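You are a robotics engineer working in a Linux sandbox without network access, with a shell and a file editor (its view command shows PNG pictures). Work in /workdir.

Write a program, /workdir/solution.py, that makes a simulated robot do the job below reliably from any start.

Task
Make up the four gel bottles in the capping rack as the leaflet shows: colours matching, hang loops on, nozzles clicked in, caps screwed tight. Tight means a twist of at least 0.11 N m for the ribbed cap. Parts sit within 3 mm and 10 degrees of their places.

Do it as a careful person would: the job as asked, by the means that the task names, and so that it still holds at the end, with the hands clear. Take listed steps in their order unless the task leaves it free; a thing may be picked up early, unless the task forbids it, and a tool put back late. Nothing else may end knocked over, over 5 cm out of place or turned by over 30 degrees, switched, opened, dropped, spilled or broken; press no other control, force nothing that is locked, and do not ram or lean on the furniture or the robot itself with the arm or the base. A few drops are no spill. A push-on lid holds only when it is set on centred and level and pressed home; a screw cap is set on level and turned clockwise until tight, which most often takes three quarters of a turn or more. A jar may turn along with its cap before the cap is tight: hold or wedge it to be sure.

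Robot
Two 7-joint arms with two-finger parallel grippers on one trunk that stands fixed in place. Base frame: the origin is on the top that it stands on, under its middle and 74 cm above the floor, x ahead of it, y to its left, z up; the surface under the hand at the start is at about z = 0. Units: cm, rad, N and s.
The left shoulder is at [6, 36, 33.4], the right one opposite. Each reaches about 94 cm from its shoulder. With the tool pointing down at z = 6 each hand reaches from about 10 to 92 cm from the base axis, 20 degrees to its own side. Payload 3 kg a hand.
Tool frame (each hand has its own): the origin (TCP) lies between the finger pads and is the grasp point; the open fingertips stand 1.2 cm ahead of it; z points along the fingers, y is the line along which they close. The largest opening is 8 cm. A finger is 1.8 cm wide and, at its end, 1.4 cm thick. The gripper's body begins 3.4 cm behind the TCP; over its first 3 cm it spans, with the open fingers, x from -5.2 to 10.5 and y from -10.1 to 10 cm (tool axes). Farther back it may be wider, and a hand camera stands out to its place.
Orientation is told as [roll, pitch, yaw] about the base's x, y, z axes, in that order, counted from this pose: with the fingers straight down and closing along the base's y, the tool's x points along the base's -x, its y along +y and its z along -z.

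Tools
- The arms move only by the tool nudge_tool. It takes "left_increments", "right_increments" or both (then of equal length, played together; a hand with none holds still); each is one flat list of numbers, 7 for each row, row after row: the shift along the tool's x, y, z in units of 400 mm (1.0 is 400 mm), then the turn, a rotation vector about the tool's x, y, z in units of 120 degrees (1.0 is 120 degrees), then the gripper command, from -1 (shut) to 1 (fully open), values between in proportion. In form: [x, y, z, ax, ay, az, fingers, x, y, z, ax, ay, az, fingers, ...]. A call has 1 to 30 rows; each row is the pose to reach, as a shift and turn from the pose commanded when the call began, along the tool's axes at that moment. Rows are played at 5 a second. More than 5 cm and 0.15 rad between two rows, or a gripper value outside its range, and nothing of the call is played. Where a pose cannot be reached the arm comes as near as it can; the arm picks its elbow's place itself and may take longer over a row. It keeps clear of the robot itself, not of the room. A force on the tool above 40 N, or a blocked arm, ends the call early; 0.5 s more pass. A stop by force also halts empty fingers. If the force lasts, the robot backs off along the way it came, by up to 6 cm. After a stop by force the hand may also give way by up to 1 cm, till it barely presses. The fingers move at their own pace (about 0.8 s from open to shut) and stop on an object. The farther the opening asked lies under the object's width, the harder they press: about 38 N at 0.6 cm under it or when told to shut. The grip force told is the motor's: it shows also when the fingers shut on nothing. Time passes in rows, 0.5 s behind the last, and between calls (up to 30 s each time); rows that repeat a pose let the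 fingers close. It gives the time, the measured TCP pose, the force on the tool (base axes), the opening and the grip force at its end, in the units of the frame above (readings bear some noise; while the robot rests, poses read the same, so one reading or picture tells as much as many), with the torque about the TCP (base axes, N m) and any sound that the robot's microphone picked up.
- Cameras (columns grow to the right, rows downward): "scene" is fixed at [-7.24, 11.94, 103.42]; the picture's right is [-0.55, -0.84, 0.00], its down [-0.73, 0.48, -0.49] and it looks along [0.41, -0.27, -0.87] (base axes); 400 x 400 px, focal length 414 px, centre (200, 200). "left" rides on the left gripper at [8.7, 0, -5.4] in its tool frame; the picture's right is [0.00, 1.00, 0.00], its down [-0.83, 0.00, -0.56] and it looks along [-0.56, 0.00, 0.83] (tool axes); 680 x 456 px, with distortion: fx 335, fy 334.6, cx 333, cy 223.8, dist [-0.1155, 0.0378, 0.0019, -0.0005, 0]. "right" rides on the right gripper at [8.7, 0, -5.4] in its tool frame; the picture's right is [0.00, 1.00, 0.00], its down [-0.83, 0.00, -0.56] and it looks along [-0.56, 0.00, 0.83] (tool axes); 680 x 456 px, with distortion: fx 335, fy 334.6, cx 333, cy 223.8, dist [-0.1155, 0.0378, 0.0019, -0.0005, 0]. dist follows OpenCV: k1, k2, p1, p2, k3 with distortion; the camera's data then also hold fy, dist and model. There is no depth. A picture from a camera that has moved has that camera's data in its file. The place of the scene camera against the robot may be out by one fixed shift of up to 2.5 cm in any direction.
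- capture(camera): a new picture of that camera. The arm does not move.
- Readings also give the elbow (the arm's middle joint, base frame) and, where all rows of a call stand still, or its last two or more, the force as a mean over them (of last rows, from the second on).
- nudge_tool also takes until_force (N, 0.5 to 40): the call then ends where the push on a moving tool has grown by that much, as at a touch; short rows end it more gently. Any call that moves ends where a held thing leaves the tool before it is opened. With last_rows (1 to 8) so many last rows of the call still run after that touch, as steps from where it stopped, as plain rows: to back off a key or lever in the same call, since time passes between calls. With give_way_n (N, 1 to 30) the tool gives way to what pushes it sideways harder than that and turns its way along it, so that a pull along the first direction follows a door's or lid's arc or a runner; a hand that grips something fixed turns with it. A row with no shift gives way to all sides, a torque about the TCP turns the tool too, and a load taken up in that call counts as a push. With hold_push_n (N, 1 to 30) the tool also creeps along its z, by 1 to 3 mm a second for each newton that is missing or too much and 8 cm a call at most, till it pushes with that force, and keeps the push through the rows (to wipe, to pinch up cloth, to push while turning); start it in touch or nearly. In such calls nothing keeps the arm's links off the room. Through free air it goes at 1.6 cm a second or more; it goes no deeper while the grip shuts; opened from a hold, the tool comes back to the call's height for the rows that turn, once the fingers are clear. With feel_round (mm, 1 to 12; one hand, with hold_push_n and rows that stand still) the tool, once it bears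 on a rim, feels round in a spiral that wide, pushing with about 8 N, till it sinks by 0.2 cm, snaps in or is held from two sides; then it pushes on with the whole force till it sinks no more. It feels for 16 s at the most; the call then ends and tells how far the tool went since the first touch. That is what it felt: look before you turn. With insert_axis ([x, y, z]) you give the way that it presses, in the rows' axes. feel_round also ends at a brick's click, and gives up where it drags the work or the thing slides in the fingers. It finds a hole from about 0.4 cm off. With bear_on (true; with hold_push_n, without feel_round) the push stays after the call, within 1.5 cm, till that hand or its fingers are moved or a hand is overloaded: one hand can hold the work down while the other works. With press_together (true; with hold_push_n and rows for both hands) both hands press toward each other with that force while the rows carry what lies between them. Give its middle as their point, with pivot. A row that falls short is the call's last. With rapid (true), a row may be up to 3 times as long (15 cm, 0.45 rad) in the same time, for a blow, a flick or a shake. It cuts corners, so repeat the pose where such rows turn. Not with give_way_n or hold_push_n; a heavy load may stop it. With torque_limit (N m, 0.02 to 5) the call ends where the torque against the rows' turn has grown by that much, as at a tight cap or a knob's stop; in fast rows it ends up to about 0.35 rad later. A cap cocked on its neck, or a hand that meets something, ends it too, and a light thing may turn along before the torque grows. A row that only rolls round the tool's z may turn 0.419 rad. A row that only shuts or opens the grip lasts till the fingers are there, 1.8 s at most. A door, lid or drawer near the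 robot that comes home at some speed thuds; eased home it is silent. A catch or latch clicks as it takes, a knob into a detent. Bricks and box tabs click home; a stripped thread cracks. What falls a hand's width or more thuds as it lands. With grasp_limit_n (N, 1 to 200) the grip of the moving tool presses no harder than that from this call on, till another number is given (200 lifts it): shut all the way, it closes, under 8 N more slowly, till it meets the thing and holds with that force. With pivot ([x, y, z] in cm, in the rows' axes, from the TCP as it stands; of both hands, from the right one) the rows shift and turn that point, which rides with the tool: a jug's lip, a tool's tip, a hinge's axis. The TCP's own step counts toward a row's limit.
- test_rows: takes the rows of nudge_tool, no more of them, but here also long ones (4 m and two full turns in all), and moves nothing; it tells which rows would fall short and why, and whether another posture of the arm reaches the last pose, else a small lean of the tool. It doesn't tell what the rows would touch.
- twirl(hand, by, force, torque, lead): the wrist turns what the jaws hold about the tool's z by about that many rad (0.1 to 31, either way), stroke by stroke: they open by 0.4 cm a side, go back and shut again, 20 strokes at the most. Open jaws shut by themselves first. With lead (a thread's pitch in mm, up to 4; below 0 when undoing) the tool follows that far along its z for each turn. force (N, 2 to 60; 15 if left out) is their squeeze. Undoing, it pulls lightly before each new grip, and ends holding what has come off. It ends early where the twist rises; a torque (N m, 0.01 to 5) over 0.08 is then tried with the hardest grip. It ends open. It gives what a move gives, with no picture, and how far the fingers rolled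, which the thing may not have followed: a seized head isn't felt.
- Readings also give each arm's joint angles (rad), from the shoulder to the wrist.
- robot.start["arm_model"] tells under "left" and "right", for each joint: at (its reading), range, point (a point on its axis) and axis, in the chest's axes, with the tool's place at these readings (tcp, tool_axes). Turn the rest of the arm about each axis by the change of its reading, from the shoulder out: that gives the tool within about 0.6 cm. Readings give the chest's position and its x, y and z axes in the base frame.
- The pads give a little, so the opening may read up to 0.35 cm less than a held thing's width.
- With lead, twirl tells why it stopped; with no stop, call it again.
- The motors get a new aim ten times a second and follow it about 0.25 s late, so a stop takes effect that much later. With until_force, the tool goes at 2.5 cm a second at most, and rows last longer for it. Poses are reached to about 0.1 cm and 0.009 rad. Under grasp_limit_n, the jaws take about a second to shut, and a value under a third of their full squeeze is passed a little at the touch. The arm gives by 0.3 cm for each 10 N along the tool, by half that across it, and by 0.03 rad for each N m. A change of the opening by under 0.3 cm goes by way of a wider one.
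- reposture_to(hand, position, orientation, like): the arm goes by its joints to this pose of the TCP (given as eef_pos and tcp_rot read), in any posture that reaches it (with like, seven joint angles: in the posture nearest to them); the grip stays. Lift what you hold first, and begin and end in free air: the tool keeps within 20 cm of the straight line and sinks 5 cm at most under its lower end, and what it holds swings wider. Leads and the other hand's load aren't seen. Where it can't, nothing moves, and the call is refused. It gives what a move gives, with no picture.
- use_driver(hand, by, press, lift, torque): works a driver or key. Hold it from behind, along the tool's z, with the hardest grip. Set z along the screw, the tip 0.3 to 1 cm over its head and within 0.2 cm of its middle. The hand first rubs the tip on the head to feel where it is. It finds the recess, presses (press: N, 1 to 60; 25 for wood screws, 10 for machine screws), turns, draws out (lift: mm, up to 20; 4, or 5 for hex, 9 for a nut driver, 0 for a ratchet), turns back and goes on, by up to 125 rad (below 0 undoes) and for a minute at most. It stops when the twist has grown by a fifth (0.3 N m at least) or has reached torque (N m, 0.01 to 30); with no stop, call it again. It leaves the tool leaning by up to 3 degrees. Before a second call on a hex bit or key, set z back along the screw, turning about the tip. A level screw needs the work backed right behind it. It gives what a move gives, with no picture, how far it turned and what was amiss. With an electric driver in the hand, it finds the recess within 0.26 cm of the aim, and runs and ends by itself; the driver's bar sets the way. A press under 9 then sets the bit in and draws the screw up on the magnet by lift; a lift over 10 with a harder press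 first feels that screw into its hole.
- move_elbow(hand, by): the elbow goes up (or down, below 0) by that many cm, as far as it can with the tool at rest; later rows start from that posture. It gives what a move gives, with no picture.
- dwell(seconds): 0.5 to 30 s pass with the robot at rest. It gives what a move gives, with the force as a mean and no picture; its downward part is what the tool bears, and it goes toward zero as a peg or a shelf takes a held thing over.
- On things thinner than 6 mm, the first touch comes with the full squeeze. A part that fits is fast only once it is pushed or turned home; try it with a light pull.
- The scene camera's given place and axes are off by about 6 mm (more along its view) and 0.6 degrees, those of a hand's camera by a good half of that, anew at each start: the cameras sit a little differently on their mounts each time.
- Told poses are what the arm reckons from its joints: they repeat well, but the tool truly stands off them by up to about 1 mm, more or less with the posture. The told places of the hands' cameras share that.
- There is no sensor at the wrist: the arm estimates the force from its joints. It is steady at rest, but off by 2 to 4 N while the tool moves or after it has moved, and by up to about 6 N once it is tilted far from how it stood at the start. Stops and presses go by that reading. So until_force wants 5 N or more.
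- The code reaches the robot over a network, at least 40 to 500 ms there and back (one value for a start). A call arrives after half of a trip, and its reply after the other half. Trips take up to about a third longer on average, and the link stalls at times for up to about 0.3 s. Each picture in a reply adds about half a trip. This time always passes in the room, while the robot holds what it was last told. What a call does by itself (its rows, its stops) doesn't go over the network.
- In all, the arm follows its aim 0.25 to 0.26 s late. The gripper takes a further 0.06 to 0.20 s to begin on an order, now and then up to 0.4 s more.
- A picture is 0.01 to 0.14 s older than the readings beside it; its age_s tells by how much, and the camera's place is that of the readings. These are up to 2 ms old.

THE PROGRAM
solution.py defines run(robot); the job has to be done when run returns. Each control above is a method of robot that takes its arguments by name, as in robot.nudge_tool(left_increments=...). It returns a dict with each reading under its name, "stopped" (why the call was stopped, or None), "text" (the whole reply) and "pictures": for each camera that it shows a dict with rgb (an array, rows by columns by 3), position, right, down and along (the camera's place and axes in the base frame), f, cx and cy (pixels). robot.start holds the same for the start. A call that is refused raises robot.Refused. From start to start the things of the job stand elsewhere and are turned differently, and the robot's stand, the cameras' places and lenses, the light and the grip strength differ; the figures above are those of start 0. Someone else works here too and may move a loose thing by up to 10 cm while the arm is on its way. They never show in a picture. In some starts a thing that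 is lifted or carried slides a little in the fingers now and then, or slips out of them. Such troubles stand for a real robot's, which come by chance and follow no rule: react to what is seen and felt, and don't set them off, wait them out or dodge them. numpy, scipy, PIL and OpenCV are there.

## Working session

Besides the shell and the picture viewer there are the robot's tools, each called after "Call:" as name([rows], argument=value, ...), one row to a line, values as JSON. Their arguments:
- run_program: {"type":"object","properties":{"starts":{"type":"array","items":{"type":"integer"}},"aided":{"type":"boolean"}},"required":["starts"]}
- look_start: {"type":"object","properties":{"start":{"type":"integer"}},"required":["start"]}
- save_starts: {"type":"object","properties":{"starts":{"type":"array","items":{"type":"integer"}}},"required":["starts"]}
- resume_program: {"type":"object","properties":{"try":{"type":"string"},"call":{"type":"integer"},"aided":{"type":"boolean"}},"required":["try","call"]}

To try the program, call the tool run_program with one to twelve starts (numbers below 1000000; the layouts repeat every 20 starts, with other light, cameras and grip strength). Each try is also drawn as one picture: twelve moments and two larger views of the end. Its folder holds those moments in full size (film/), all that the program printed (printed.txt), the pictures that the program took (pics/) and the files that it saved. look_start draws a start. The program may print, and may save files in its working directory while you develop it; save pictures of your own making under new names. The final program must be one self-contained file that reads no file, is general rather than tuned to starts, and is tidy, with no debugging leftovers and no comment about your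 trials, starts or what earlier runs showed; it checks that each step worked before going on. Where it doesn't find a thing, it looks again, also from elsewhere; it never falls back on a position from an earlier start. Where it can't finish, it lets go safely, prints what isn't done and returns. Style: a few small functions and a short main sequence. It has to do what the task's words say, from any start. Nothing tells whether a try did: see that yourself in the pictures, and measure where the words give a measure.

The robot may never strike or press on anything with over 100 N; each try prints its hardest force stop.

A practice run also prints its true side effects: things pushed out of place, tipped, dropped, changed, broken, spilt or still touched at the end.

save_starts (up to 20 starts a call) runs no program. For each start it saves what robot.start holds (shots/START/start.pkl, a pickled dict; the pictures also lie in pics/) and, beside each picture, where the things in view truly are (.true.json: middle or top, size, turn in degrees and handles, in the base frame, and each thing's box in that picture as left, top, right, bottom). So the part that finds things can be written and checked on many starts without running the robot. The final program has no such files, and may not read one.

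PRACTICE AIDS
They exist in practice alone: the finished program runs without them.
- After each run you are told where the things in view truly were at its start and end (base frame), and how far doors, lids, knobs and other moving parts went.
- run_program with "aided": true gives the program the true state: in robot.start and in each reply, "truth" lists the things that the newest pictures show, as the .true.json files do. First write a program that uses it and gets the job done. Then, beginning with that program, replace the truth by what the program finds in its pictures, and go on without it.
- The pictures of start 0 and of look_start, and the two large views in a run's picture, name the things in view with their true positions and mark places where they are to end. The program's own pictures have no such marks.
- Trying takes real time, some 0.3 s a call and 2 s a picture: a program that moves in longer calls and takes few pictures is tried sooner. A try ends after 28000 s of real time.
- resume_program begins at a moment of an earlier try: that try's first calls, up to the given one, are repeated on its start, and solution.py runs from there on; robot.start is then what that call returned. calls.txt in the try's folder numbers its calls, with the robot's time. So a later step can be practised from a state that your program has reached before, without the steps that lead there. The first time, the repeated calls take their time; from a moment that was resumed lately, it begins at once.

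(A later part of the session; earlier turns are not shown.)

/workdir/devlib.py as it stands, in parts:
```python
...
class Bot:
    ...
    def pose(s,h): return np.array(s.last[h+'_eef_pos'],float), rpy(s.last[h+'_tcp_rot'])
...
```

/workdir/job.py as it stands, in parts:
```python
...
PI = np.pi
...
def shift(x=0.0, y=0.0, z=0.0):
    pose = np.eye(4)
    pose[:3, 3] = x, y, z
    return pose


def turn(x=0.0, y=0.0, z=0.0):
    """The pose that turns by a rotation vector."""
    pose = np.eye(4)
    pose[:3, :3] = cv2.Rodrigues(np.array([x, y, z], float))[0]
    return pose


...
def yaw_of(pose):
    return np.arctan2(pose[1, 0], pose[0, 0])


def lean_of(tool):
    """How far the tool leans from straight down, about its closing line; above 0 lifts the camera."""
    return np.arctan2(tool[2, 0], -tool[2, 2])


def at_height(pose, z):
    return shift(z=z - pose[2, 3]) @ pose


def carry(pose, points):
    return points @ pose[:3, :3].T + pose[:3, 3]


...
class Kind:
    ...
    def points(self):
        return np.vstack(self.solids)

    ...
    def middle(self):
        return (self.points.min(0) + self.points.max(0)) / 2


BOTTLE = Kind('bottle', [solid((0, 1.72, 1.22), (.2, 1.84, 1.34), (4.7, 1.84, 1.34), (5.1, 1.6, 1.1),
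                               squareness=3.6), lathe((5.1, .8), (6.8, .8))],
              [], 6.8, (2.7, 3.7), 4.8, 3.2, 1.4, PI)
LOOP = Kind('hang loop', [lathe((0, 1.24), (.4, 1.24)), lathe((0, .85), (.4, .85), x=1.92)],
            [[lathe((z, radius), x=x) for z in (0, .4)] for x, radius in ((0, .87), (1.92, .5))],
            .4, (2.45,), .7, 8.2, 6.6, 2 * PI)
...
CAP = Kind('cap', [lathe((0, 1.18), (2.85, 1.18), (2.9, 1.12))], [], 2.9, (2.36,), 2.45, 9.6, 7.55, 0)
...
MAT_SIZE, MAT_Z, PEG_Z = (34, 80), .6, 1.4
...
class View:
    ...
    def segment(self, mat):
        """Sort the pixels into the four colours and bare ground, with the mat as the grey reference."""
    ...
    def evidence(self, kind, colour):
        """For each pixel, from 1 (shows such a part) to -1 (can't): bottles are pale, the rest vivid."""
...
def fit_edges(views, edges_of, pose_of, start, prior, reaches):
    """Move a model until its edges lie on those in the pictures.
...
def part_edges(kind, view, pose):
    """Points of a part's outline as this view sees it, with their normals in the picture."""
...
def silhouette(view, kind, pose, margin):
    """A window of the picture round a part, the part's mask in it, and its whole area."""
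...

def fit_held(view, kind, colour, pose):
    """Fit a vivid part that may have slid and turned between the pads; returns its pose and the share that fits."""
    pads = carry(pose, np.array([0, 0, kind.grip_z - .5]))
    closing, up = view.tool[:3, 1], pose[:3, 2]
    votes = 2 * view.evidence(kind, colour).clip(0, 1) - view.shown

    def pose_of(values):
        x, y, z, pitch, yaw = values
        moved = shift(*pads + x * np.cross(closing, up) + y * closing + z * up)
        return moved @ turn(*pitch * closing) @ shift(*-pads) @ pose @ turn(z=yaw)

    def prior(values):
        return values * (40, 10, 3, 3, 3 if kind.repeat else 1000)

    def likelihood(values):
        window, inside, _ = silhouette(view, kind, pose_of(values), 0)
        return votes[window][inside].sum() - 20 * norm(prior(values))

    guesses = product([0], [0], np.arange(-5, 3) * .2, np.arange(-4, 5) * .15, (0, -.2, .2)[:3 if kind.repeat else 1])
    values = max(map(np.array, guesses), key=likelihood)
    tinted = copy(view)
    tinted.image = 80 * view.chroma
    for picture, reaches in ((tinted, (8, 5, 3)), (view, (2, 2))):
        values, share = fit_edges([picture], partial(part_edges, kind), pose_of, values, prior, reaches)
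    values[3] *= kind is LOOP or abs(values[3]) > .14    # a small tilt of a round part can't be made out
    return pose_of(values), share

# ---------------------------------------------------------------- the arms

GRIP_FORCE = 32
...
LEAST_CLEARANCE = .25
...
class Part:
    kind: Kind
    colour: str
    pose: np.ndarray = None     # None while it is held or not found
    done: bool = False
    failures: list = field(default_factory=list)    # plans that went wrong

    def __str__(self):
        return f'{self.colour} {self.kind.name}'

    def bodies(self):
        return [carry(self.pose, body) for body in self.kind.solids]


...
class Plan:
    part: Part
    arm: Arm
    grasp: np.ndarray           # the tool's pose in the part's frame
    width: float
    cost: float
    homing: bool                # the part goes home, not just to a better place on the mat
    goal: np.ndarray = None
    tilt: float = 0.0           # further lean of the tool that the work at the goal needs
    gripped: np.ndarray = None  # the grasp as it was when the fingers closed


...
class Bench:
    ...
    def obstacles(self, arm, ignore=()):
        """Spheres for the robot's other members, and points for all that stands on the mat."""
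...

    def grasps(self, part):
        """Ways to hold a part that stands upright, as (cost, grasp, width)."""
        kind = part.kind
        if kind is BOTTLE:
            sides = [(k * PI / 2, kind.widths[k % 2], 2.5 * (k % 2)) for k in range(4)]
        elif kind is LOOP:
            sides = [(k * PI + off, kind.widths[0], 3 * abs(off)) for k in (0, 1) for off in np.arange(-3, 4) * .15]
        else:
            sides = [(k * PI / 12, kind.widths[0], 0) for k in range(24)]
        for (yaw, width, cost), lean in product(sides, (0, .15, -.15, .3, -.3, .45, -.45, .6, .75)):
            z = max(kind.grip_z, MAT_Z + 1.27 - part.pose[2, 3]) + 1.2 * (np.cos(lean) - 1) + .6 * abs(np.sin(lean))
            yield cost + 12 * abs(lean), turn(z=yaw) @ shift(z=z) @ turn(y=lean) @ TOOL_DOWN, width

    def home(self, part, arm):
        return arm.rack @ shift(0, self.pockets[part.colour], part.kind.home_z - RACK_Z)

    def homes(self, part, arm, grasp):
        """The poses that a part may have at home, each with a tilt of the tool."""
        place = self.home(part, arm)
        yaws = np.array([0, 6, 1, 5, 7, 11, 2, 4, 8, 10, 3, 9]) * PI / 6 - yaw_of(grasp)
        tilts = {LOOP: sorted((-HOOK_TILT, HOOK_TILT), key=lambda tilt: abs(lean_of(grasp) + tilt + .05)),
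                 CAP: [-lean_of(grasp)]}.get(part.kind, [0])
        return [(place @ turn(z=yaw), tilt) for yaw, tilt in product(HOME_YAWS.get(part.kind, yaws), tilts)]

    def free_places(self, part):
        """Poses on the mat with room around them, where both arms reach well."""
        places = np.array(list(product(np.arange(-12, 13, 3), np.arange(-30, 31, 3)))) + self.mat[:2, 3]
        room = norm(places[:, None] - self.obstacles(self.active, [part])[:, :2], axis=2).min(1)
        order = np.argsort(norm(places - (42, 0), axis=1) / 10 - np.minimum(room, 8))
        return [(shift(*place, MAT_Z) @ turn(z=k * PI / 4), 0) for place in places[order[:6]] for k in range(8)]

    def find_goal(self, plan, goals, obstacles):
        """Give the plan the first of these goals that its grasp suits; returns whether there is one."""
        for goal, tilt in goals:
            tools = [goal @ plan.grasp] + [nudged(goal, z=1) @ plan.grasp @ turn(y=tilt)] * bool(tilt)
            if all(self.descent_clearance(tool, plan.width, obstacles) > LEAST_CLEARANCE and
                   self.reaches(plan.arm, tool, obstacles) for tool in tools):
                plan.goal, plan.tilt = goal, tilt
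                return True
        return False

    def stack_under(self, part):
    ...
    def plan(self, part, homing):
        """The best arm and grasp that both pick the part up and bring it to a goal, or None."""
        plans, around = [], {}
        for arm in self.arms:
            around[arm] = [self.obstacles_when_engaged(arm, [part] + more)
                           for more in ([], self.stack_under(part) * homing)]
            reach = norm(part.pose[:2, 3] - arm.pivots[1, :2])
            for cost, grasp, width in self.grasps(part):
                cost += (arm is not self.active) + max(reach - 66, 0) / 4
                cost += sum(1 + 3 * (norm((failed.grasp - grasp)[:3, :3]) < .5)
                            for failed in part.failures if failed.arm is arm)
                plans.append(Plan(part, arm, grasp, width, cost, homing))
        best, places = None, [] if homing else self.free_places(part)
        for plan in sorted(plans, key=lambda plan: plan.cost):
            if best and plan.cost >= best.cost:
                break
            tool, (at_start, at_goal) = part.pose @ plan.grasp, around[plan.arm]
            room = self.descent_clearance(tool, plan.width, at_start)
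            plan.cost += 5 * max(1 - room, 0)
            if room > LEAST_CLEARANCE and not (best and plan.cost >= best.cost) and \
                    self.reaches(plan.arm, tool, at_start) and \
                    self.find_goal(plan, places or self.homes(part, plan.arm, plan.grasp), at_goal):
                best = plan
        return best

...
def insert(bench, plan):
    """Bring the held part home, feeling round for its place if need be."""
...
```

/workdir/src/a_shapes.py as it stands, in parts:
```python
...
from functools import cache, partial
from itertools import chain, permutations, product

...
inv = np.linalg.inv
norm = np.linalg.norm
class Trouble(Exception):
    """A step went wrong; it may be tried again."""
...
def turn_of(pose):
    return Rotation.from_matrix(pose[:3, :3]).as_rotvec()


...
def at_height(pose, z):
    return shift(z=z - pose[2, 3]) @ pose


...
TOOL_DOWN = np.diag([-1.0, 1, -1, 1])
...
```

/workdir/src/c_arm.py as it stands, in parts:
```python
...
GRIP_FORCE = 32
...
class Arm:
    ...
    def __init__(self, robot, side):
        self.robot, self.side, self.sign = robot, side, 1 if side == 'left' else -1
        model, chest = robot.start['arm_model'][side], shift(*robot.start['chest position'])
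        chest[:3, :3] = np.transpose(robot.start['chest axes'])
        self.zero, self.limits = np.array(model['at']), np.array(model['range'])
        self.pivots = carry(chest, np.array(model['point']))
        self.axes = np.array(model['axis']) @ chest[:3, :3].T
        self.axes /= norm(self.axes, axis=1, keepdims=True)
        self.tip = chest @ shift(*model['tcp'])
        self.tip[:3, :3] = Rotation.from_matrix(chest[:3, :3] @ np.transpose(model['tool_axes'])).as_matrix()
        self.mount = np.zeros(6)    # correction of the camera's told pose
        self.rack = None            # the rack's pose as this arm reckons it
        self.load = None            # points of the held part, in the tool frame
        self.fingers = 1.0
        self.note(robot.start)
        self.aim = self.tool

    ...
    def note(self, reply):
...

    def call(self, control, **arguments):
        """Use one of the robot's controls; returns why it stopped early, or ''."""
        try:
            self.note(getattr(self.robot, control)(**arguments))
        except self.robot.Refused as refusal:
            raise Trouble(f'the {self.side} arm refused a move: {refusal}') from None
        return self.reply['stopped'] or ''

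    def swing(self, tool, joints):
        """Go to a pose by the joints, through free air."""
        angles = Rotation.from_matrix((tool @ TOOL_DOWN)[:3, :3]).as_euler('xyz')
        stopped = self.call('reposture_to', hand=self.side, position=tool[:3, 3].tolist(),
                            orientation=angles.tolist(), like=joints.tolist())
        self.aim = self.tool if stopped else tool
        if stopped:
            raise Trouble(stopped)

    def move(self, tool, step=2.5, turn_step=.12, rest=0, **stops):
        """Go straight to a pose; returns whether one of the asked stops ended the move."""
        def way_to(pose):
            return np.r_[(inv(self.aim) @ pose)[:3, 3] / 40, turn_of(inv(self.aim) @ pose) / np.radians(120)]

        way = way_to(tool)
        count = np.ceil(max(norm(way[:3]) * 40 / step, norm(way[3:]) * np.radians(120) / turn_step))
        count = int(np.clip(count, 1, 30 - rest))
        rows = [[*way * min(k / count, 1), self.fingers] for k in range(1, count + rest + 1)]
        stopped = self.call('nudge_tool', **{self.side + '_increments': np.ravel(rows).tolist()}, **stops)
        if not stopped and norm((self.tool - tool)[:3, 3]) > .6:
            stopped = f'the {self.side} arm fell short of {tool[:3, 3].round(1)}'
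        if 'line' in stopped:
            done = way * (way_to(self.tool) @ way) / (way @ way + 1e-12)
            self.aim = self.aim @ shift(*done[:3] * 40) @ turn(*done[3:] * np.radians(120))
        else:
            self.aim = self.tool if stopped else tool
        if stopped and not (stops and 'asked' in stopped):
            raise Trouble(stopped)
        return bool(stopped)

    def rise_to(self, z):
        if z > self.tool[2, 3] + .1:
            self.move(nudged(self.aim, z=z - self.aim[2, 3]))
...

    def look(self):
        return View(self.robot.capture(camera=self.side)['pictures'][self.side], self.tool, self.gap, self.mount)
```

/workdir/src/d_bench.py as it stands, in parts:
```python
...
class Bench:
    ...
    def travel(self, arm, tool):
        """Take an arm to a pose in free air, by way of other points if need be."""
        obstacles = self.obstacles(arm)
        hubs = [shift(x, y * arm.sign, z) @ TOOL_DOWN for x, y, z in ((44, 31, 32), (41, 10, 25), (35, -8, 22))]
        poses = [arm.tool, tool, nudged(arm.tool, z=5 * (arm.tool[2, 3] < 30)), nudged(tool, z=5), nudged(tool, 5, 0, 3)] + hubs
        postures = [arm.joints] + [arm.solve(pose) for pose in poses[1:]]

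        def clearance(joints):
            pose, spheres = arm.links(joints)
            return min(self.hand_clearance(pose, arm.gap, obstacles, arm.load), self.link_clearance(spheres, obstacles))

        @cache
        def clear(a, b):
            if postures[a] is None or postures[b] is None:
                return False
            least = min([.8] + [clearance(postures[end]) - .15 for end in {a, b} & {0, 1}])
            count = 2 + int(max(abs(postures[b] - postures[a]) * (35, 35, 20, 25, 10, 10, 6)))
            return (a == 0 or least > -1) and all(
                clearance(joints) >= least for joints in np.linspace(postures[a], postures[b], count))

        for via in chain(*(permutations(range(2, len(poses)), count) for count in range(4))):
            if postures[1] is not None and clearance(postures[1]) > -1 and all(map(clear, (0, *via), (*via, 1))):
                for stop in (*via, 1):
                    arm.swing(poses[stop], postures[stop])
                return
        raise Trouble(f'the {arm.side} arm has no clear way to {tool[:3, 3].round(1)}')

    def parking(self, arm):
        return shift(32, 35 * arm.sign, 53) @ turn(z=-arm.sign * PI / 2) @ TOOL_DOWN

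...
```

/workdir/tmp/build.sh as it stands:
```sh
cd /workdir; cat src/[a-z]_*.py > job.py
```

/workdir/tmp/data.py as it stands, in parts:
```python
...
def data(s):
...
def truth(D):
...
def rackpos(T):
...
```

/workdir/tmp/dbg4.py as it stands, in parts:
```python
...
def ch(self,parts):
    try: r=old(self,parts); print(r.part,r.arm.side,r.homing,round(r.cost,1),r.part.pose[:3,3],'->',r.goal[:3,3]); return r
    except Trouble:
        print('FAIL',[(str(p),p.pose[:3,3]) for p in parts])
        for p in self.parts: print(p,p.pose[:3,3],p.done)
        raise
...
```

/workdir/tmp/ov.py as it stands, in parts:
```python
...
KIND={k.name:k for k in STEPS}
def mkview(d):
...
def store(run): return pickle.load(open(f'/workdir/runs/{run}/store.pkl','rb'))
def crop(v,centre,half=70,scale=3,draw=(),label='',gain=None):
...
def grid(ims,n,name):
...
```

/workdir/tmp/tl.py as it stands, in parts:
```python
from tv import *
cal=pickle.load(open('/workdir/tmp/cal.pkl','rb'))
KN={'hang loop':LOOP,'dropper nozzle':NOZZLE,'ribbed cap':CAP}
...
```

```bash
cd /workdir; python3 tmp/lg.py 024_start9 "=== purple loop" 0 36 | cut -c1-150
```

```text
choose : === purple loop left cost 1.7 lean 0 homing True tilt 0.50
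#126 repost l [34.29 -25.0 12.47] r[0.00 -0.00 0.45] F[-1.7 2.4 0.0] gap 3.6
refine : loop [ 28.94 -27.2 1.4 ] yaw 0.1 share 0.85 | loop [29.7 -27.1 1.6] yaw 0.0
#128 l [28.94 -27.22 12.03] r[0.00 -0.00 0.45] F[2.1 0.5 0.4] gap 3.6 lag [ 0. -0.02 0.03]
#129 l [28.97 -27.23 4.04] r[0.00 0.00 0.45] F[-1.4 0.6 1.8] gap 3.6 lag [ 0.03 -0.03 -0.06]
sight : purple loop True
#131 l [28.94 -27.21 2.07] r[0.00 0.00 0.45] F[-1.9 0.2 1.8] gap 3.6 lag [ 0. -0.01 -0.03]
#132 l [28.95 -27.2 2.06] r[0.00 0.00 0.45] F[-2.0 0.2 1.7] gap 2.34 lag [ 0.01 0. -0.04]
#133 l [28.94 -27.14 12.62] r[0.00 0.00 0.45] F[-1.1 1.3 0.4] gap 2.34 lag [ 0. 0.06 -0.04]
#134 repost l [30.46 -16.62 12.67] r[0.00 0.00 0.52] F[-0.8 0.1 0.4] gap 2.34
fit_rack : [30.32 -6.82 3.22] yaw 0.4 d[-0.09 -0.07 0.02] share 0.78
#136 l [31.02 -16.35 10.07] r[0.00 0.50 0.53] F[-3.5 1.3 1.3] gap 2.34 lag [-0.08 -0.05 0.06]
fit_held : loop d [ 0.02 -0.03 0.27] rot [ 0. -0. -5.] share 0.55 pose [ 30.87 -16.47 9.73] yaw -4.4 zz 0.881 | loop [31.7 -16.4 9.5] yaw -5.0
#138 l [30.98 -16.3 8.67] r[0.05 0.50 0.63] F[-2.3 0.7 1.7] gap 2.34 lag [0.01 0.04 0.02]
#139 l [30.37 -16.63 8.62] r[0.05 0.50 0.63] F[-1.1 1.5 1.4] gap 2.34 lag [-0.04 0.04 -0.03]
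#140 l [30.23 -16.79 8.19] r[0.00 0.01 0.62] F[-0.5 1.8 0.8] gap 2.34 lag [ 0.03 -0. 0.03]
#141 l [30.34 -16.71 7.94] r[0.00 0.01 0.62] F[-1.5 1.6 1.7] gap 2.34 lag [-0.03 -0.02 0.03]
#142 l [30.37 -16.71 7.93] r[0.00 0.01 0.62] F[-1.3 1.8 2.6] gap 2.34 STOP3
try_home : purple loop False at [ 30.38 -16.72 6.62] yaw 4.4 | loop [31.2 -16.6 7.6] yaw 5.0
#143 l [30.36 -16.68 9.51] r[0.00 0.01 0.62] F[-1.3 1.9 -0.1] gap 2.34 lag [-0.01 0.01 0.03]
#144 l [31.03 -16.23 9.78] r[0.00 0.50 0.62] F[-3.3 1.2 1.4] gap 2.34 lag [-0.03 -0.01 0. ]
fit_held : loop d [ 0.02 -0.04 0.27] rot [ 0. -0. -5.] share 0.52 pose [ 30.9 -16.38 9.45] yaw 1.1 zz 0.878 | loop [31.7 -16.3 9.2] yaw 0.0
#146 l [31.05 -16.24 8.64] r[0.00 0.50 0.62] F[-0.4 0.7 4.6] gap 2.34 lag [ 0. -0.04 -0. ]
#147 l [30.58 -16.6 8.64] r[0.00 0.50 0.62] F[-0.2 1.2 2.8] gap 2.34 lag [ 0.06 -0.02 -0. ]
#148 l [30.31 -16.7 8.24] r[-0.00 0.01 0.62] F[-0.3 0.1 -0.2] gap 2.34 lag [-0.01 0.02 0.08]
#149 l [30.47 -16.63 7.9] r[-0.00 0.01 0.62] F[-0.5 1.7 2.5] gap 2.34 lag [-0.02 -0.03 -0.01]
#150 l [30.46 -16.63 7.89] r[-0.00 0.01 0.62] F[-0.5 2.0 0.5] gap 2.34 STOP3
try_home : purple loop False at [ 30.5 -16.65 6.62] yaw 4.4 | loop [31.3 -16.5 7.6] yaw 4.0
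#151 l [30.44 -16.62 9.52] r[-0.00 0.01 0.62] F[-0.9 1.2 -1.1] gap 2.34 lag [-0.05 -0.02 0.05]
#152 l [30.75 -16.36 9.76] r[-0.00 0.50 0.61] F[-2.1 0.5 2.1] gap 2.34 lag [-0.06 -0.01 -0.01]
fit_held : loop d [ 0.02 -0.04 0.25] rot [ 0. -0. -6.] share 0.46 pose [ 30.61 -16.51 9.41] yaw 0.4 zz 0.879 | loop [31.4 -16.4 9.1] yaw 0.0
#154 l [30.81 -16.35 8.64] r[0.01 0.51 0.63] F[-1.7 1.3 3.9] gap 2.34 lag [-0.01 -0.01 -0.02]
#155 l [30.27 -16.69 8.62] r[0.01 0.51 0.63] F[-0.2 1.4 2.6] gap 2.34 lag [-0.02 0.03 -0.04]
#156 l [30.04 -16.87 8.19] r[-0.00 0.01 0.62] F[-0.7 1.1 0.6] gap 2.34 lag [-0.04 -0.01 0.01]
#157 l [30.22 -16.7 7.91] r[-0.00 0.01 0.62] F[-1.0 0.0 0.9] gap 2.34 lag [-0.03 0.05 -0.02]
#158 l [30.27 -16.69 7.89] r[-0.00 0.01 0.62] F[-0.8 1.0 0.8] gap 2.34 STOP3
try_home : purple loop False at [ 30.26 -16.79 6.62] yaw 4.4 | loop [31.1 -16.6 7.6] yaw 5.0
```

```bash
cd /workdir; python3 tmp/lg.py 024_start4 "pink loop needs" 10 0 | cut -c1-150;  python3 tmp/lg.py 024_start19 "purple loop needs" 14 0 | cut -c1-150
```

```text
#121 l [35.42 -27.12 2.1] r[-0.00 0.00 -0.15] F[-0.1 -0.1 -1.4] gap 2.38 lag [-0.01 -0.05 -0. ]
#122 l [35.39 -27.09 12.71] r[-0.00 0.00 -0.15] F[-1.5 1.0 -2.1] gap 2.38 lag [-0.04 -0.02 0.01]
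#123 repost l [30.32 -9.88 12.7] r[-0.00 -0.00 -0.08] F[-0.6 -0.8 -1.7] gap 2.38
fit_rack : [30.39 -6.61 3.23] yaw -0.2 d[ 0. -0.03 0.03] share 0.91
#125 l [31.2 -10.03 10.03] r[-0.01 0.50 -0.08] F[0.5 0.4 1.4] gap 2.38 lag [-0.01 -0.06 -0.03]
fit_held : loop d [0.03 0.2 0.14] rot [ 0. 1. -7.] share 0.59 pose [30.95 -9.81 9.54] yaw -3.5 zz 0.864 | loop [31.7 -10.0 9.4] yaw 4.0
#127 l [31.15 -10.24 8.78] r[0.06 0.47 0.06] F[-0.3 0.1 1.5] gap 2.38 lag [ 0.01 -0.07 -0.02]
#128 l [30.57 -10.17 8.89] r[0.06 0.47 0.06] F[1.8 0.7 3.0] gap 2.38 lag [ 0.08 -0.06 0.09]
#129 l [30.21 -10.25 8.78] r[-0.00 -0.03 0.05] F[1.7 1.0 7.7] gap 2.34 lag [ 0.04 -0.16 0.44]
#130 l [30.46 -10.27 8.69] r[-0.00 -0.03 0.05] F[0.9 1.7 11.7] gap 2.34 lag [ 0.09 -0.17 0.6 ] T
The pink loop needs another try: the left arm fell short of [ 30.4 -10.1 8.1]
fit_rack : [25.35 8.37 3.33] yaw -0.1 d[-0.04 -0.1 0.13] share 0.87
#194 l [26.02 -1.14 10.19] r[0.00 0.50 0.51] F[1.6 0.7 0.4] gap 2.37 lag [-0.01 -0.01 0.02]
fit_held : loop d [ 0.05 -0.12 0.07] rot [-1. 2. 6.] share 0.66 pose [25.84 -1.39 9.64] yaw 6.8 zz 0.861 | loop [26.5 -1.2 9.5] yaw -1.0
#196 l [25.96 -1.05 8.96] r[-0.05 0.46 0.40] F[2.8 1.5 0.8] gap 2.37 lag [ 0.03 -0.02 -0.02]
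#197 l [25.36 -1.37 8.97] r[-0.05 0.46 0.40] F[2.9 1.6 -0.3] gap 2.37 lag [-0.01 -0.02 -0.01]
#198 l [25.14 -1.63 8.84] r[-0.01 0.01 0.42] F[0.6 1.9 1.0] gap 2.37 STOP5
try_home : purple loop False at [25.32 -1.53 6.73] yaw 3.9 | loop [25.9 -1.7 8.5] yaw -2.0
#199 l [25.15 -1.6 10.12] r[-0.01 0.01 0.42] F[1.5 0.4 0.3] gap 2.37 lag [ 0.06 -0.09 0.31]
#200 l [26.17 -1.16 10.47] r[0.00 0.47 0.41] F[0.8 -0.2 -0.3] gap 2.37 lag [ 0.07 -0.13 0.36]
fit_held : loop d [ 0.06 -0.13 0.12] rot [-1. 1. 5.] share 0.65 pose [26.01 -1.39 9.95] yaw 0.8 zz 0.879 | loop [26.7 -1.3 9.8] yaw -6.0
#202 l [26.17 -1.17 9.26] r[0.00 0.48 0.42] F[0.9 -0.3 2.1] gap 2.37 lag [ 0.1 -0.14 0.32]
#203 l [25.5 -1.4 9.22] r[0.00 0.48 0.42] F[3.6 0.1 1.6] gap 2.37 lag [ 0.02 -0.11 0.28]
#204 l [25.25 -1.63 8.8] r[-0.00 -0.02 0.43] F[2.5 -0.2 2.0] gap 2.37 lag [ 0.08 -0.2 0.35]
#205 l [25.44 -1.55 8.77] r[-0.00 -0.02 0.43] F[1.4 -0.1 4.9] gap 2.37 lag [ 0.09 -0.2 0.57] TE
The purple loop needs another try: the left arm fell short of [25.4 -1.3 8.2]
```

```bash
cd /workdir; cp -r src src_v2; python3 - <<'EOF'
import re
def sub(path, old, new, count=1):
    s=open(path).read(); assert s.count(old)>=1, (path, old[:50]); open(path,'w').write(s.replace(old,new,count))
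def between(path, a, b, new):
    s=open(path).read(); i=s.index(a); j=s.index(b,i) if b else len(s); open(path,'w').write(s[:i]+new+s[j:])

# ---- arm
A='src/c_arm.py'
sub(A,"        self.fingers = 1.0\n","        self.clicked = False        # a click was heard since the fingers last shut\n        self.fingers = 1.0\n")
between(A,"    def call(self, control","    def look(self)",'''    def call(self, control, **arguments):
        """Use one of the robot's controls; returns why it stopped early, or ''."""
        self.note(getattr(self.robot, control)(**arguments))
        self.clicked |= 'snap' in self.reply['text']
        self.aim = self.tool.copy()
        return self.reply['stopped'] or ''

    def swing(self, tool, joints):
        """Go to a pose by the joints, through free air; returns False if the robot finds no way."""
        angles = Rotation.from_matrix((tool @ TOOL_DOWN)[:3, :3]).as_euler('xyz')
        try:
            stopped = self.call('reposture_to', hand=self.side, position=tool[:3, 3].tolist(),
                                orientation=angles.tolist(), like=joints.tolist())
        except self.robot.Refused:
            return False
        if stopped:
            raise Trouble(stopped)
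        self.aim = tool
        return True

    def play(self, tool, step=2.5, rest=0, **options):
        """Send the rows of one straight move; returns whether a touch ended it."""
        start, way = self.aim, inv(self.aim) @ tool
        count = int(np.clip(np.ceil(max(norm(way[:3, 3]) / step, norm(turn_of(way)) / .12)), 1, 30 - rest))
        last = np.r_[way[:3, 3] / 40, turn_of(way) / np.radians(120)]
        rows = [[*last * min(k / count, 1), self.fingers] for k in range(1, count + rest + 1)]
        stopped = self.call('nudge_tool', **{self.side + '_increments': np.ravel(rows).tolist()}, **options)
        if not stopped:
            self.aim = tool
        elif 'asked' not in stopped:
            raise Trouble(stopped)
        elif 'line' in stopped:     # the robot's aim stays on the line of the move
            line = (tool - start)[:3, 3]
            self.aim[:3, 3] = start[:3, 3] + line * ((self.tool - start)[:3, 3] @ line) / (line @ line + 1e-9)
        return bool(stopped)

    def distance(self, tool):
        return norm((self.tool - tool)[:3, 3])

    def move(self, tool):
        """Go straight to a pose through free air."""
        for _ in range(2):
            self.play(tool)
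            if self.distance(tool) < .2:
                return
            self.aim = self.tool
        if self.distance(tool) > .5:
            raise Trouble(f'the {self.side} arm fell short of {tool[:3, 3].round(1)}')

    def touch(self, tool, force=8, step=.2):
        """Go slowly towards a pose; returns whether something was met on the way."""
        return self.play(tool, step, until_force=force) or self.distance(tool) > .3

    def rise_to(self, z):
        if z > self.tool[2, 3] + .1:
            self.move(at_height(self.aim, z))

    def open(self, gap):
        self.fingers, self.load = min(gap / 4 - 1, 1), None
        if abs(self.gap - gap) > .2:
            self.play(self.aim, rest=1)

    def shut(self):
        self.fingers, self.clicked = -1.0, False
        self.play(self.aim, rest=1, grasp_limit_n=GRIP_FORCE)

    def twirl(self, by, **options):
        """Turn a cap stroke by stroke, following its thread; returns why it stopped."""
        stopped = self.call('twirl', hand=self.side, by=by, force=20, lead=2.5 * np.sign(by), **options)
        self.fingers = self.gap / 4 - 1
        return stopped

''')

# ---- bench
B='src/d_bench.py'
between(B,"        for via in chain(","    def parking(",'''        here, refused = 0, set()
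        while here != 1:
            routes = ((here, *via, 1) for count in range(4) for via in permutations(range(2, len(poses)), count))
            route = next((route for route in routes if here not in route[1:] and
                          all(leg not in refused and clear(*leg) for leg in zip(route, route[1:]))), None)
            if route is None:
                raise Trouble(f'the {arm.side} arm has no clear way to {tool[:3, 3].round(1)}')
            if arm.swing(poses[route[1]], postures[route[1]]):
                here = route[1]
            else:
                refused.add(route[:2])

''')
sub(B,"            return (a == 0 or least > -1) and all(","            return (b != 1 or clearance(postures[1]) > -1) and all(")
sub('src/a_shapes.py',"from itertools import chain, permutations, product","from itertools import permutations, product")
EOF
sed -n 128,140p src/d_bench.py; cat tmp/tp.py; python3 - <<'EOF'
import sys; sys.path.insert(0,'/workdir/tmp')
from ov import *
import glob,collections
c=collections.Counter()
for run in glob.glob('/workdir/runs/024*'):
    for name,n,d in store(run.split('/')[-1]):
        if name=='move' and d['stopped']: c[''.join(ch for ch in d['stopped'] if not ch.isdigit()).replace('left hand','X').replace('right hand','X')]+=1
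for k,v in c.items(): print(v,k)
EOF
```

```text
            if arm.swing(poses[route[1]], postures[route[1]]):
                here = route[1]
            else:
                refused.add(route[:2])

    def parking(self, arm):
        return shift(32, 35 * arm.sign, 53) @ turn(z=-arm.sign * PI / 2) @ TOOL_DOWN

    def park(self, arm):
        if norm((arm.tool - self.parking(arm))[:3, 3]) > 2:
            self.travel(arm, self.parking(arm))

    def engage(self, arm):
# offline planning test with true layouts
from tv import *
import job
KN={'hang loop':LOOP,'dropper nozzle':NOZZLE,'ribbed cap':CAP}
def kind(t): return BOTTLE if t['name'].startswith('open') else KN.get(t['name'])
class Fake:
    class Refused(Exception): pass
    def __init__(s,n): s.start=pickle.load(open(f'/workdir/shots/{n}/start.pkl','rb'))
def swing(self,tool,joints): self.tool=self.aim=tool; self.joints=joints; N[0]+=1
Arm.swing=swing; N=[0]
def mk(s):
    b=Bench(Fake(s)); T=truth(data(s)); rk=rackpos(T)
    b.engage(b.arms[0])
    for y in (-24,4): b.travel(b.arms[0],from_above(37,y))
    b.mat=shift(rk[0]+5.5,rk[1],.6); b.pockets=dict(zip(HUES,POCKETS_Y[::-1]))
    for a in b.arms:
        b.engage(a); rack=shift(*rk,3.2); a.look=lambda:None; job.fit_mount=lambda v,r:(r,0,1); calibrate(b,a,rack)
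    for y in (8, 28): b.travel(a, from_above(*b.mat[:2, 3] + (3, y)))
    for k in STEPS:
        ts=[t for t in T if kind(t) is k]
        if k is BOTTLE: ts.sort(key=lambda t:['mint','lemon','rose','lavender'].index(t['name'].split()[1]))
        if k is LOOP: ts=[dict(centre=[rk[0]+x+.75,rk[1]+y],yaw=0) for x,y in ((-.5,-27.5),(6,-27.5),(5,-20.5),(-1.5,-20.5))]
        for p,t in zip([p for p in b.parts if p.kind is k],ts): p.pose=shift(t['centre'][0]-.75*(k is LOOP),t['centre'][1],1.4 if k is LOOP else .6)@turn(z=np.radians(t['yaw']))
    return b
def sim(b):
      out=''
      for p in b.parts:
        if p.kind is not BOTTLE and abs(p.pose-b.active.rack)[0,3]<12 and b.gets_hemmed_in(p):
            pl=b.plan(p,False); out+=f'hemmed {p} {p.pose[:2,3]} {pl is not None} '
            if pl: p.pose=pl.goal
      for k in STEPS:
        for i in range(9):
            left=[p for p in b.parts if p.kind is k and not p.done]
            if not left: break
            pl=b.choose(left); p=pl.part; a=b.engage(pl.arm); a.gap=pl.width+1.1; t=p.pose@pl.grasp
            v=vantage(b,pl); b.travel(a,v)
            if p.kind is LOOP and p.pose[2,3]>1: b.pegs.append(p.pose)
            p.pose=None; a.load=carry(inv(pl.grasp),p.kind.points); a.gap=pl.width
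            t=at_height(t,HOVER_Z+pl.grasp[2,3]); a.swing(t,a.solve(t))
            b.travel(a,at_height(pl.goal,HOVER_Z)@pl.grasp); p.pose=pl.goal; p.done=pl.homing; a.load=None
            out+=a.side[0].upper()+('' if pl.homing else f'<{p}>')+("'" if norm((v-t)[:2,3])<.01 else '')+(f'({pl.cost:.1f},{np.degrees(lean_of(pl.grasp)):.0f}d)' if pl.cost>4 else '')
        out+=' '
      for a in b.arms: b.park(a)
      return out
if __name__=='__main__':
  for s in map(int,sys.argv[1:] or range(20)):
    t0=time.time(); N[0]=0; out=''
    try:
      b=mk(s); out=f'[{N[0]}] '; out+=sim(b)
    except Trouble as e: out+=f' TROUBLE {e}'
    print(s,round(time.time()-t0,1),N[0],out)
187 stopped in row  (X): the force on the tool changed by as much as was asked; the commanded pose now lies on the row's line, as far along as the tool got
2 stopped in row  (X): the force on the tool passed its limit at  N (the readings are from after the stop); the commanded pose is now the measured one
2 stopped in row  (X): the held thing left the tool; the commanded pose is now the measured one
```

```bash
cd /workdir; cat > tmp/ed.py <<'EOF'
def sub(path, old, new, count=1):
    s=open(path).read(); assert s.count(old)>=1, (path, old[:50]); open(path,'w').write(s.replace(old,new,count))
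def between(path, a, b, new):
    s=open(path).read(); i=s.index(a); j=s.index(b,i) if b else len(s); open(path,'w').write(s[:i]+new+s[j:])
S,V,A,B,E=['/workdir/src/'+n+'.py' for n in ('a_shapes','b_vision','c_arm','d_bench','e_job')]
EOF
cd tmp; python3 - <<'EOF'
from ed import *
sub(A,"""        self.note(getattr(self.robot, control)(**arguments))
""","""        try:
            self.note(getattr(self.robot, control)(**arguments))
        except self.robot.Refused as refusal:
            raise Trouble(f'the {self.side} arm refused a move: {refusal}') from None
""")
sub(A,"        except self.robot.Refused:\n            return False","        except Trouble:\n            return False")
sub(A,"        elif 'line' in stopped:     # the robot's aim stays on the line of the move","        else:   # after a touch the robot's aim stays on the line of the move")

sub(S,"def at_height(",'''def upright(pose):
    return pose[2, 2] > .85


def at_height(''')
sub(S,'''        return (self.points.min(0) + self.points.max(0)) / 2
''','''        return (self.points.min(0) + self.points.max(0)) / 2

    def resting(self, pose, z):
        """The pose raised or lowered till the part's lowest point is at this height."""
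        return shift(z=z - carry(pose, self.points)[:, 2].min()) @ pose
''')

# vision: only slide and pitch are taken from the in-hand fit
between(V,"def fit_held(",None,'''def fit_held(view, kind, colour, pose):
    """Fit a vivid part that may have slid between the pads, or a loop that may have tipped too.

    Returns its pose and the share of its outline that fits.
    """
    pads = carry(pose, np.array([0, 0, kind.grip_z - .5]))
    closing, up = view.tool[:3, 1], pose[:3, 2]
    votes = 2 * view.evidence(kind, colour).clip(0, 1) - view.shown
    pitches = np.arange(-4, 5) * .15 if kind is LOOP else [0]

    def pose_of(values):
        x, y, z, pitch = values
        moved = shift(*pads + x * np.cross(closing, up) + y * closing + z * up)
        return moved @ turn(*pitch * closing) @ shift(*-pads) @ pose

    def prior(values):
        return values * (40, 10, 3, 3 if kind is LOOP else 1000)

    def likelihood(values):
        window, inside, _ = silhouette(view, kind, pose_of(values), 0)
        return votes[window][inside].sum() - 20 * norm(prior(values))

    values = max(map(np.array, product([0], [0], np.arange(-5, 5) * .2, pitches)), key=likelihood)
    tinted = copy(view)
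    tinted.image = 80 * view.chroma
    for picture, reaches in ((tinted, (8, 5, 3)), (view, (2, 2))):
        values, share = fit_edges([picture], partial(part_edges, kind), pose_of, values, prior, reaches)
    return pose_of(values * (1, 0, 1, 1)), share
''')

sub(B,"""    done: bool = False
    failures: list = field(default_factory=list)    # plans that went wrong
""","""    done: bool = False
    sent: 'Plan' = None         # the plan by which it last got as far as the rack
    failures: list = field(default_factory=list)    # plans that went wrong
""")
sub(B,"""    gripped: np.ndarray = None  # the grasp as it was when the fingers closed
""","""    held: np.ndarray = None     # the grasp as the part now sits in the fingers
""")
between(B,"    def grasps(self","    def home(self",'''    def grasps(self, part):
        """Ways to hold a part, as (cost, grasp, width)."""
        kind = part.kind
        if not upright(part.pose):
            yield from self.righting_grasps(part)
            return
        if kind is BOTTLE:
            sides = [(k * PI / 2, kind.widths[k % 2], 2.5 * (k % 2)) for k in range(4)]
        elif kind is LOOP:
            sides = [(k * PI + off, kind.widths[0], 3 * abs(off)) for k in (0, 1) for off in np.arange(-3, 4) * .15]
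        else:
            sides = [(k * PI / 12, kind.widths[0], 0) for k in range(24)]
        for (yaw, width, cost), lean in product(sides, (0, .15, -.15, .3, -.3, .45, -.45, .6, .75)):
            z = max(kind.grip_z, MAT_Z + 1.27 - part.pose[2, 3]) + 1.2 * (np.cos(lean) - 1) + .6 * abs(np.sin(lean))
            yield cost + 12 * abs(lean), turn(z=yaw) @ shift(z=z) @ turn(y=lean) @ TOOL_DOWN, width

    def righting_grasps(self, part):
        """Grasps across a fallen part that lean far to one side, so that the hand can swing it up."""
        kind, axis = part.kind, part.pose[:3, 2]
        width = kind.widths[-1 if abs(part.pose[2, 1]) > .5 else 0]
        point = carry(part.pose, np.array([0, 0, .8 * kind.grip_z]))
        point[2] = max(point[2] + .6, MAT_Z + 1.6)
        for lean in (-.42, -.3, .88, .8):
            yaws = [np.arctan2(axis[1], axis[0]) + PI * (lean < 0)] if axis[2] > -.5 else np.arange(12) * PI / 6
            for yaw in yaws:
                yield 5 - 4 * abs(lean - .23), inv(part.pose) @ shift(*point) @ turn(z=yaw) @ turn(y=lean) @ TOOL_DOWN, width

''')
between(B,"    def free_places(self","    def find_goal(",'''    def free_places(self, part):
        """Places on the mat with room around them, where both arms reach well."""
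        places = np.array(list(product(np.arange(-12, 13, 3), np.arange(-30, 31, 3)))) + self.mat[:2, 3]
        room = norm(places[:, None] - self.obstacles(self.active, [part])[:, :2], axis=2).min(1)
        return places[np.argsort(norm(places - (42, 0), axis=1) / 10 - np.minimum(room, 8))[:6]]

    def set_downs(self, part, places, grasp):
        """The poses in which a part may be left at these places; a fallen one is turned up by about a quarter."""
        attitudes = [np.eye(4)]
        if part.pose is not None and not upright(part.pose):
            tool = part.pose @ grasp
            attitudes = [turn(*-np.sign(lean_of(tool)) * (PI / 2 - short) * tool[:3, 1]) @ shift(*-part.pose[:3, 3]) @ part.pose
                         for short in (0, .15, .26, .33, .5)[:4 if part.pose[2, 2] > -.5 else 5]]
        return [(part.kind.resting(shift(*place) @ turn(z=k * PI / 4) @ attitude, MAT_Z), 0)
                for attitude in attitudes for place in places for k in range(8)]

''')
sub(B,"""            for cost, grasp, width in self.grasps(part):
""","""            for cost, grasp, width in self.grasps(part):
                if homing and (not upright(part.pose) or part.kind is LOOP and abs(grasp[0, 1]) > .1):
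                    continue    # a loop keeps its turn only when it is held square
""")
sub(B,"best, places = None, [] if homing else self.free_places(part)","best, places = None, self.free_places(part)")
sub(B,"""            if room > LEAST_CLEARANCE and not (best and plan.cost >= best.cost) and \\
                    self.reaches(plan.arm, tool, at_start) and \\
                    self.find_goal(plan, places or self.homes(part, plan.arm, plan.grasp), at_goal):
                best = plan
""","""            if room > LEAST_CLEARANCE and not (best and plan.cost >= best.cost) and self.reaches(plan.arm, tool, at_start):
                goals = self.homes(part, plan.arm, plan.grasp) if homing else self.set_downs(part, places, plan.grasp)
                best = plan if self.find_goal(plan, goals, at_goal) else best
""")
sub(B,"""                 CAP: [-lean_of(grasp)]}.get(part.kind, [0])""","""                 CAP: [-lean_of(grasp)]}.get(part.kind, [0])""")
EOF
sed -i 's/def swing(self,tool,joints): self.tool=self.aim=tool; self.joints=joints; N\[0\]+=1/def swing(self,tool,joints): self.tool=self.aim=tool; self.joints=joints; N[0]+=1; return True/' tp.py
cd ..; sh tmp/build.sh; cd tmp; python3 tp.py 2>&1 | cut -c1-200
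```

```text
0 8.5 74 [16] RRRL' LLLL<purple hang loop>L LLR'L LLL(5.6,-26d)L(6.8,17d) 
1 6.8 72 [15] RRRR LLLL<purple hang loop>L RRRL LLLL(6.3,-26d) 
2 9.1 73 [14] LLRL(10.0,43d) LLL(4.0,17d)L<purple hang loop>L LLRR' RRL'L 
3 6.7 71 [15] LRRR LLLL(10.4,43d) LLRR LL'LL 
4 9.0 76 [16] LLLL(4.3,9d) LLR(11.4,34d)L<purple hang loop>L RRRR RLL(5.3,-17d)L(4.8,9d) 
5 12.0 75 [16] LRR'R LLLL<purple hang loop>L RR'RR RLLL'(5.4,26d) 
6 6.0 69 [15] R'RRR(7.3,9d) LLLL(10.8,34d) LRRR RRLL 
7 7.6 68 [14] RR'R'L(4.6,17d) LLLL(10.4,43d) LRRR RRRL 
8 7.9 75 [16] LRRR LLLL<purple hang loop>L(4.2,17d) LRRR LLL(4.0,-17d)R(6.4,-26d) 
9 20.1 77 [16] R'RRL LLL<purple hang loop>LL<yellow hang loop>L LLRR' RRL(6.6,-17d)L(5.7,9d) 
10 5.7 75 [15] LRLR(10.3,-26d) LLLL<purple hang loop>L LLLR' RRRR 
11 16.4 84 [15] RLR(4.6,17d)R(9.0,43d) LLL(4.1,17d)L<purple hang loop>L RRR(4.3,17d)R(5.8,26d) RLLL(7.7,34d) 
12 17.1 81 [15] RRL'(5.4,17d)R(7.7,17d) LLL(4.0,17d)L<purple hang loop>L LLRR(5.4,26d) RRLR'(7.7,17d) 
13 9.7 78 [16] LLR'R LLL<purple hang loop>LL<green cap>L(4.5,17d) RRRL LLLL 
14 6.8 71 [15] RRRR'(7.4,9d) LLLL(10.4,43d) LLLR RRRL 
15 11.3 73 [15] RRLL(4.3,9d) LLLL<purple hang loop>L LRRL(8.2,34d) RRR'R 
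16 9.2 78 [16] LRR'L LLLL<purple hang loop>L LLLR RLRL(7.8,-17d) 
17 8.3 70 [15] RRRR' LLLL(10.8,34d) LLLR(7.0,26d) RRRR 
18 10.1 78 [15] hemmed yellow cap [18.  -0.6] True RRRR'(4.4,9d) LLLL<purple hang loop>(5.1,-9d)L R'RRL LLLR 
19 13.0 72 [15] LR'(7.1,-17d)R(8.2,26d)L(10.7,34d) LLL(5.4,26d)L'(10.4,43d) RRRR(8.7,26d) RRRL' 
```

```bash
cd /workdir/tmp; python3 - <<'EOF'
from ed import *
sub(B,"""                if homing and (not upright(part.pose) or part.kind is LOOP and abs(grasp[0, 1]) > .1):
                    continue    # a loop keeps its turn only when it is held square
""","")
sub(B,"kind.widths[0], 3 * abs(off))","kind.widths[0], 8 * abs(off))")
sub(B,"""        plans, around = [], {}
""","""        if homing and not upright(part.pose):
            return None
        plans, around = [], {}
""")
between(V,"def fit_held(",None,'''def fit_held(view, kind, colour, pose):
    """Fit a vivid part that may have slid between the pads, or a loop that may have tipped and turned too.

    Returns its pose and the share of its outline that fits.
    """
    pads = carry(pose, np.array([0, 0, kind.grip_z - .5]))
    closing, up = view.tool[:3, 1], pose[:3, 2]
    votes = 2 * view.evidence(kind, colour).clip(0, 1) - view.shown
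    turns = product(np.arange(-4, 5) * .15, (0, -.2, .2)) if kind is LOOP else [(0, 0)]

    def pose_of(values):
        x, y, z, pitch, yaw = values
        moved = shift(*pads + x * np.cross(closing, up) + y * closing + z * up)
        return moved @ turn(*pitch * closing) @ shift(*-pads) @ pose @ turn(z=yaw)

    def prior(values):
        return values * ((40, 40, 3, 3, 3) if kind is LOOP else (40, 10, 3, 1000, 1000))

    def likelihood(values):
        window, inside, _ = silhouette(view, kind, pose_of(values), 0)
        return votes[window][inside].sum() - 20 * norm(prior(values))

    values = max((np.r_[0, 0, z, angles] for angles, z in product(turns, np.arange(-5, 5) * .2)), key=likelihood)
    tinted = copy(view)
    tinted.image = 80 * view.chroma
    for picture, reaches in ((tinted, (8, 5, 3)), (view, (2, 2))):
        values, share = fit_edges([picture], partial(part_edges, kind), pose_of, values, prior, reaches)
    return pose_of(values * (1, 0, 1, 1, 1)), share
''')
EOF
cd ..; sh tmp/build.sh; cd tmp; cat > th.py <<'EOF'
from ov import *
import glob,time
def mat_of(run):
    s=int(run.split('start')[1])%20
    from data import data,truth,rackpos
    rk=rackpos(truth(data(s))); return shift(rk[0]+5.5,rk[1],.6)
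if __name__=='__main__':
  ims=[]; E=[]
  for run in sorted(glob.glob('/workdir/runs/'+sys.argv[2]+'*')):
    run=run.split('/')[-1]; mat=mat_of(run)
    for name,n,d in store(run):
      if name=='fit_held' and sys.argv[1] in d['kind'] and d['pose'][2,3]>3 and d['view']['truth']:
        v=mkview(d['view']).segment(mat); k=KIND[d['kind']]; pose=d['pose']; c=d['colour']
        r,share=fit_held(v,k,c,pose)
        ts=[t for t in d['view']['truth'] if 'centre' in t and k.name.split()[-1] in t['name']]
        if not ts: continue
        mid=carry(r,k.middle); t=min(ts,key=lambda t:norm(np.array(t['centre'])-mid)); e=mid-t['centre']; e0=carry(pose,k.middle)-t['centre']
        if t['tilt']>60: continue
        ey=(np.degrees(yaw_of(r))-t['yaw'])*(k is LOOP); et=np.degrees(np.arccos(min(r[2,2],1)))-t['tilt']
        E.append(np.r_[e,ey,et,e0])
        if share<.4 or abs(e).max()>.22 or abs(ey)>3 or abs(et)>5: 
            print(run[-7:],n,f'sh {share:.2f} err {e} yaw {ey:.1f} tilt {et:.0f} | before {e0}')
            ims.append(crop(v,mid,60,2,[(carry(r,part_edges(k,v,r)[0])[::3],(0,0,255))],f'{run[-2:]} {n}'))
  E=np.array(E); print(len(E),'median',np.median(E,0),'sd',E.std(0))
  if ims: grid(ims[:20],5,'a.png')
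EOF
python3 th.py loop 024; python3 th.py nozzle 024; python3 th.py cap 024
```

```text
start13 126 sh 0.60 err [-0.03 -0.08  0.01] yaw 3.5 tilt 1 | before [-0.06 -0.13 -0.05]
start19 195 sh 0.41 err [ 0.05  0.01 -0.02] yaw 3.6 tilt -0 | before [ 0.02 -0.03 -0.08]
start19 201 sh 0.37 err [0.03 0.05 0.02] yaw 2.7 tilt -1 | before [-0.02  0.01 -0.09]
_start4 126 sh 0.34 err [ 0.01  0.02 -0.05] yaw -0.7 tilt -1 | before [-0.06  0.04 -0.17]
_start9 248 sh 0.64 err [-0.08 -0.02  0.03] yaw -3.2 tilt -2 | before [-0.17  0.06 -0.16]
45 median [-0.03  0.    0.01  0.01 -0.53 -0.06  0.01 -0.1 ] sd [0.06 0.04 0.08 1.4  0.64 0.08 0.05 0.06]
_start4 272 sh 0.36 err [-0.1  -0.08  0.18] yaw -0.0 tilt -2 | before [-0.1  -0.08  0.05]
_start9 348 sh 0.55 err [-0.23 -0.12 -0.07] yaw -0.0 tilt 0 | before [-0.22 -0.12 -0.04]
29 median [-0.    0.    0.02  0.    0.06  0.    0.   -0.02] sd [0.07 0.05 0.06 0.   0.92 0.07 0.05 0.05]
27 median [ 0.01  0.    0.01  0.    0.11  0.    0.   -0.03] sd [0.05 0.04 0.04 0.   0.44 0.05 0.04 0.04]
```

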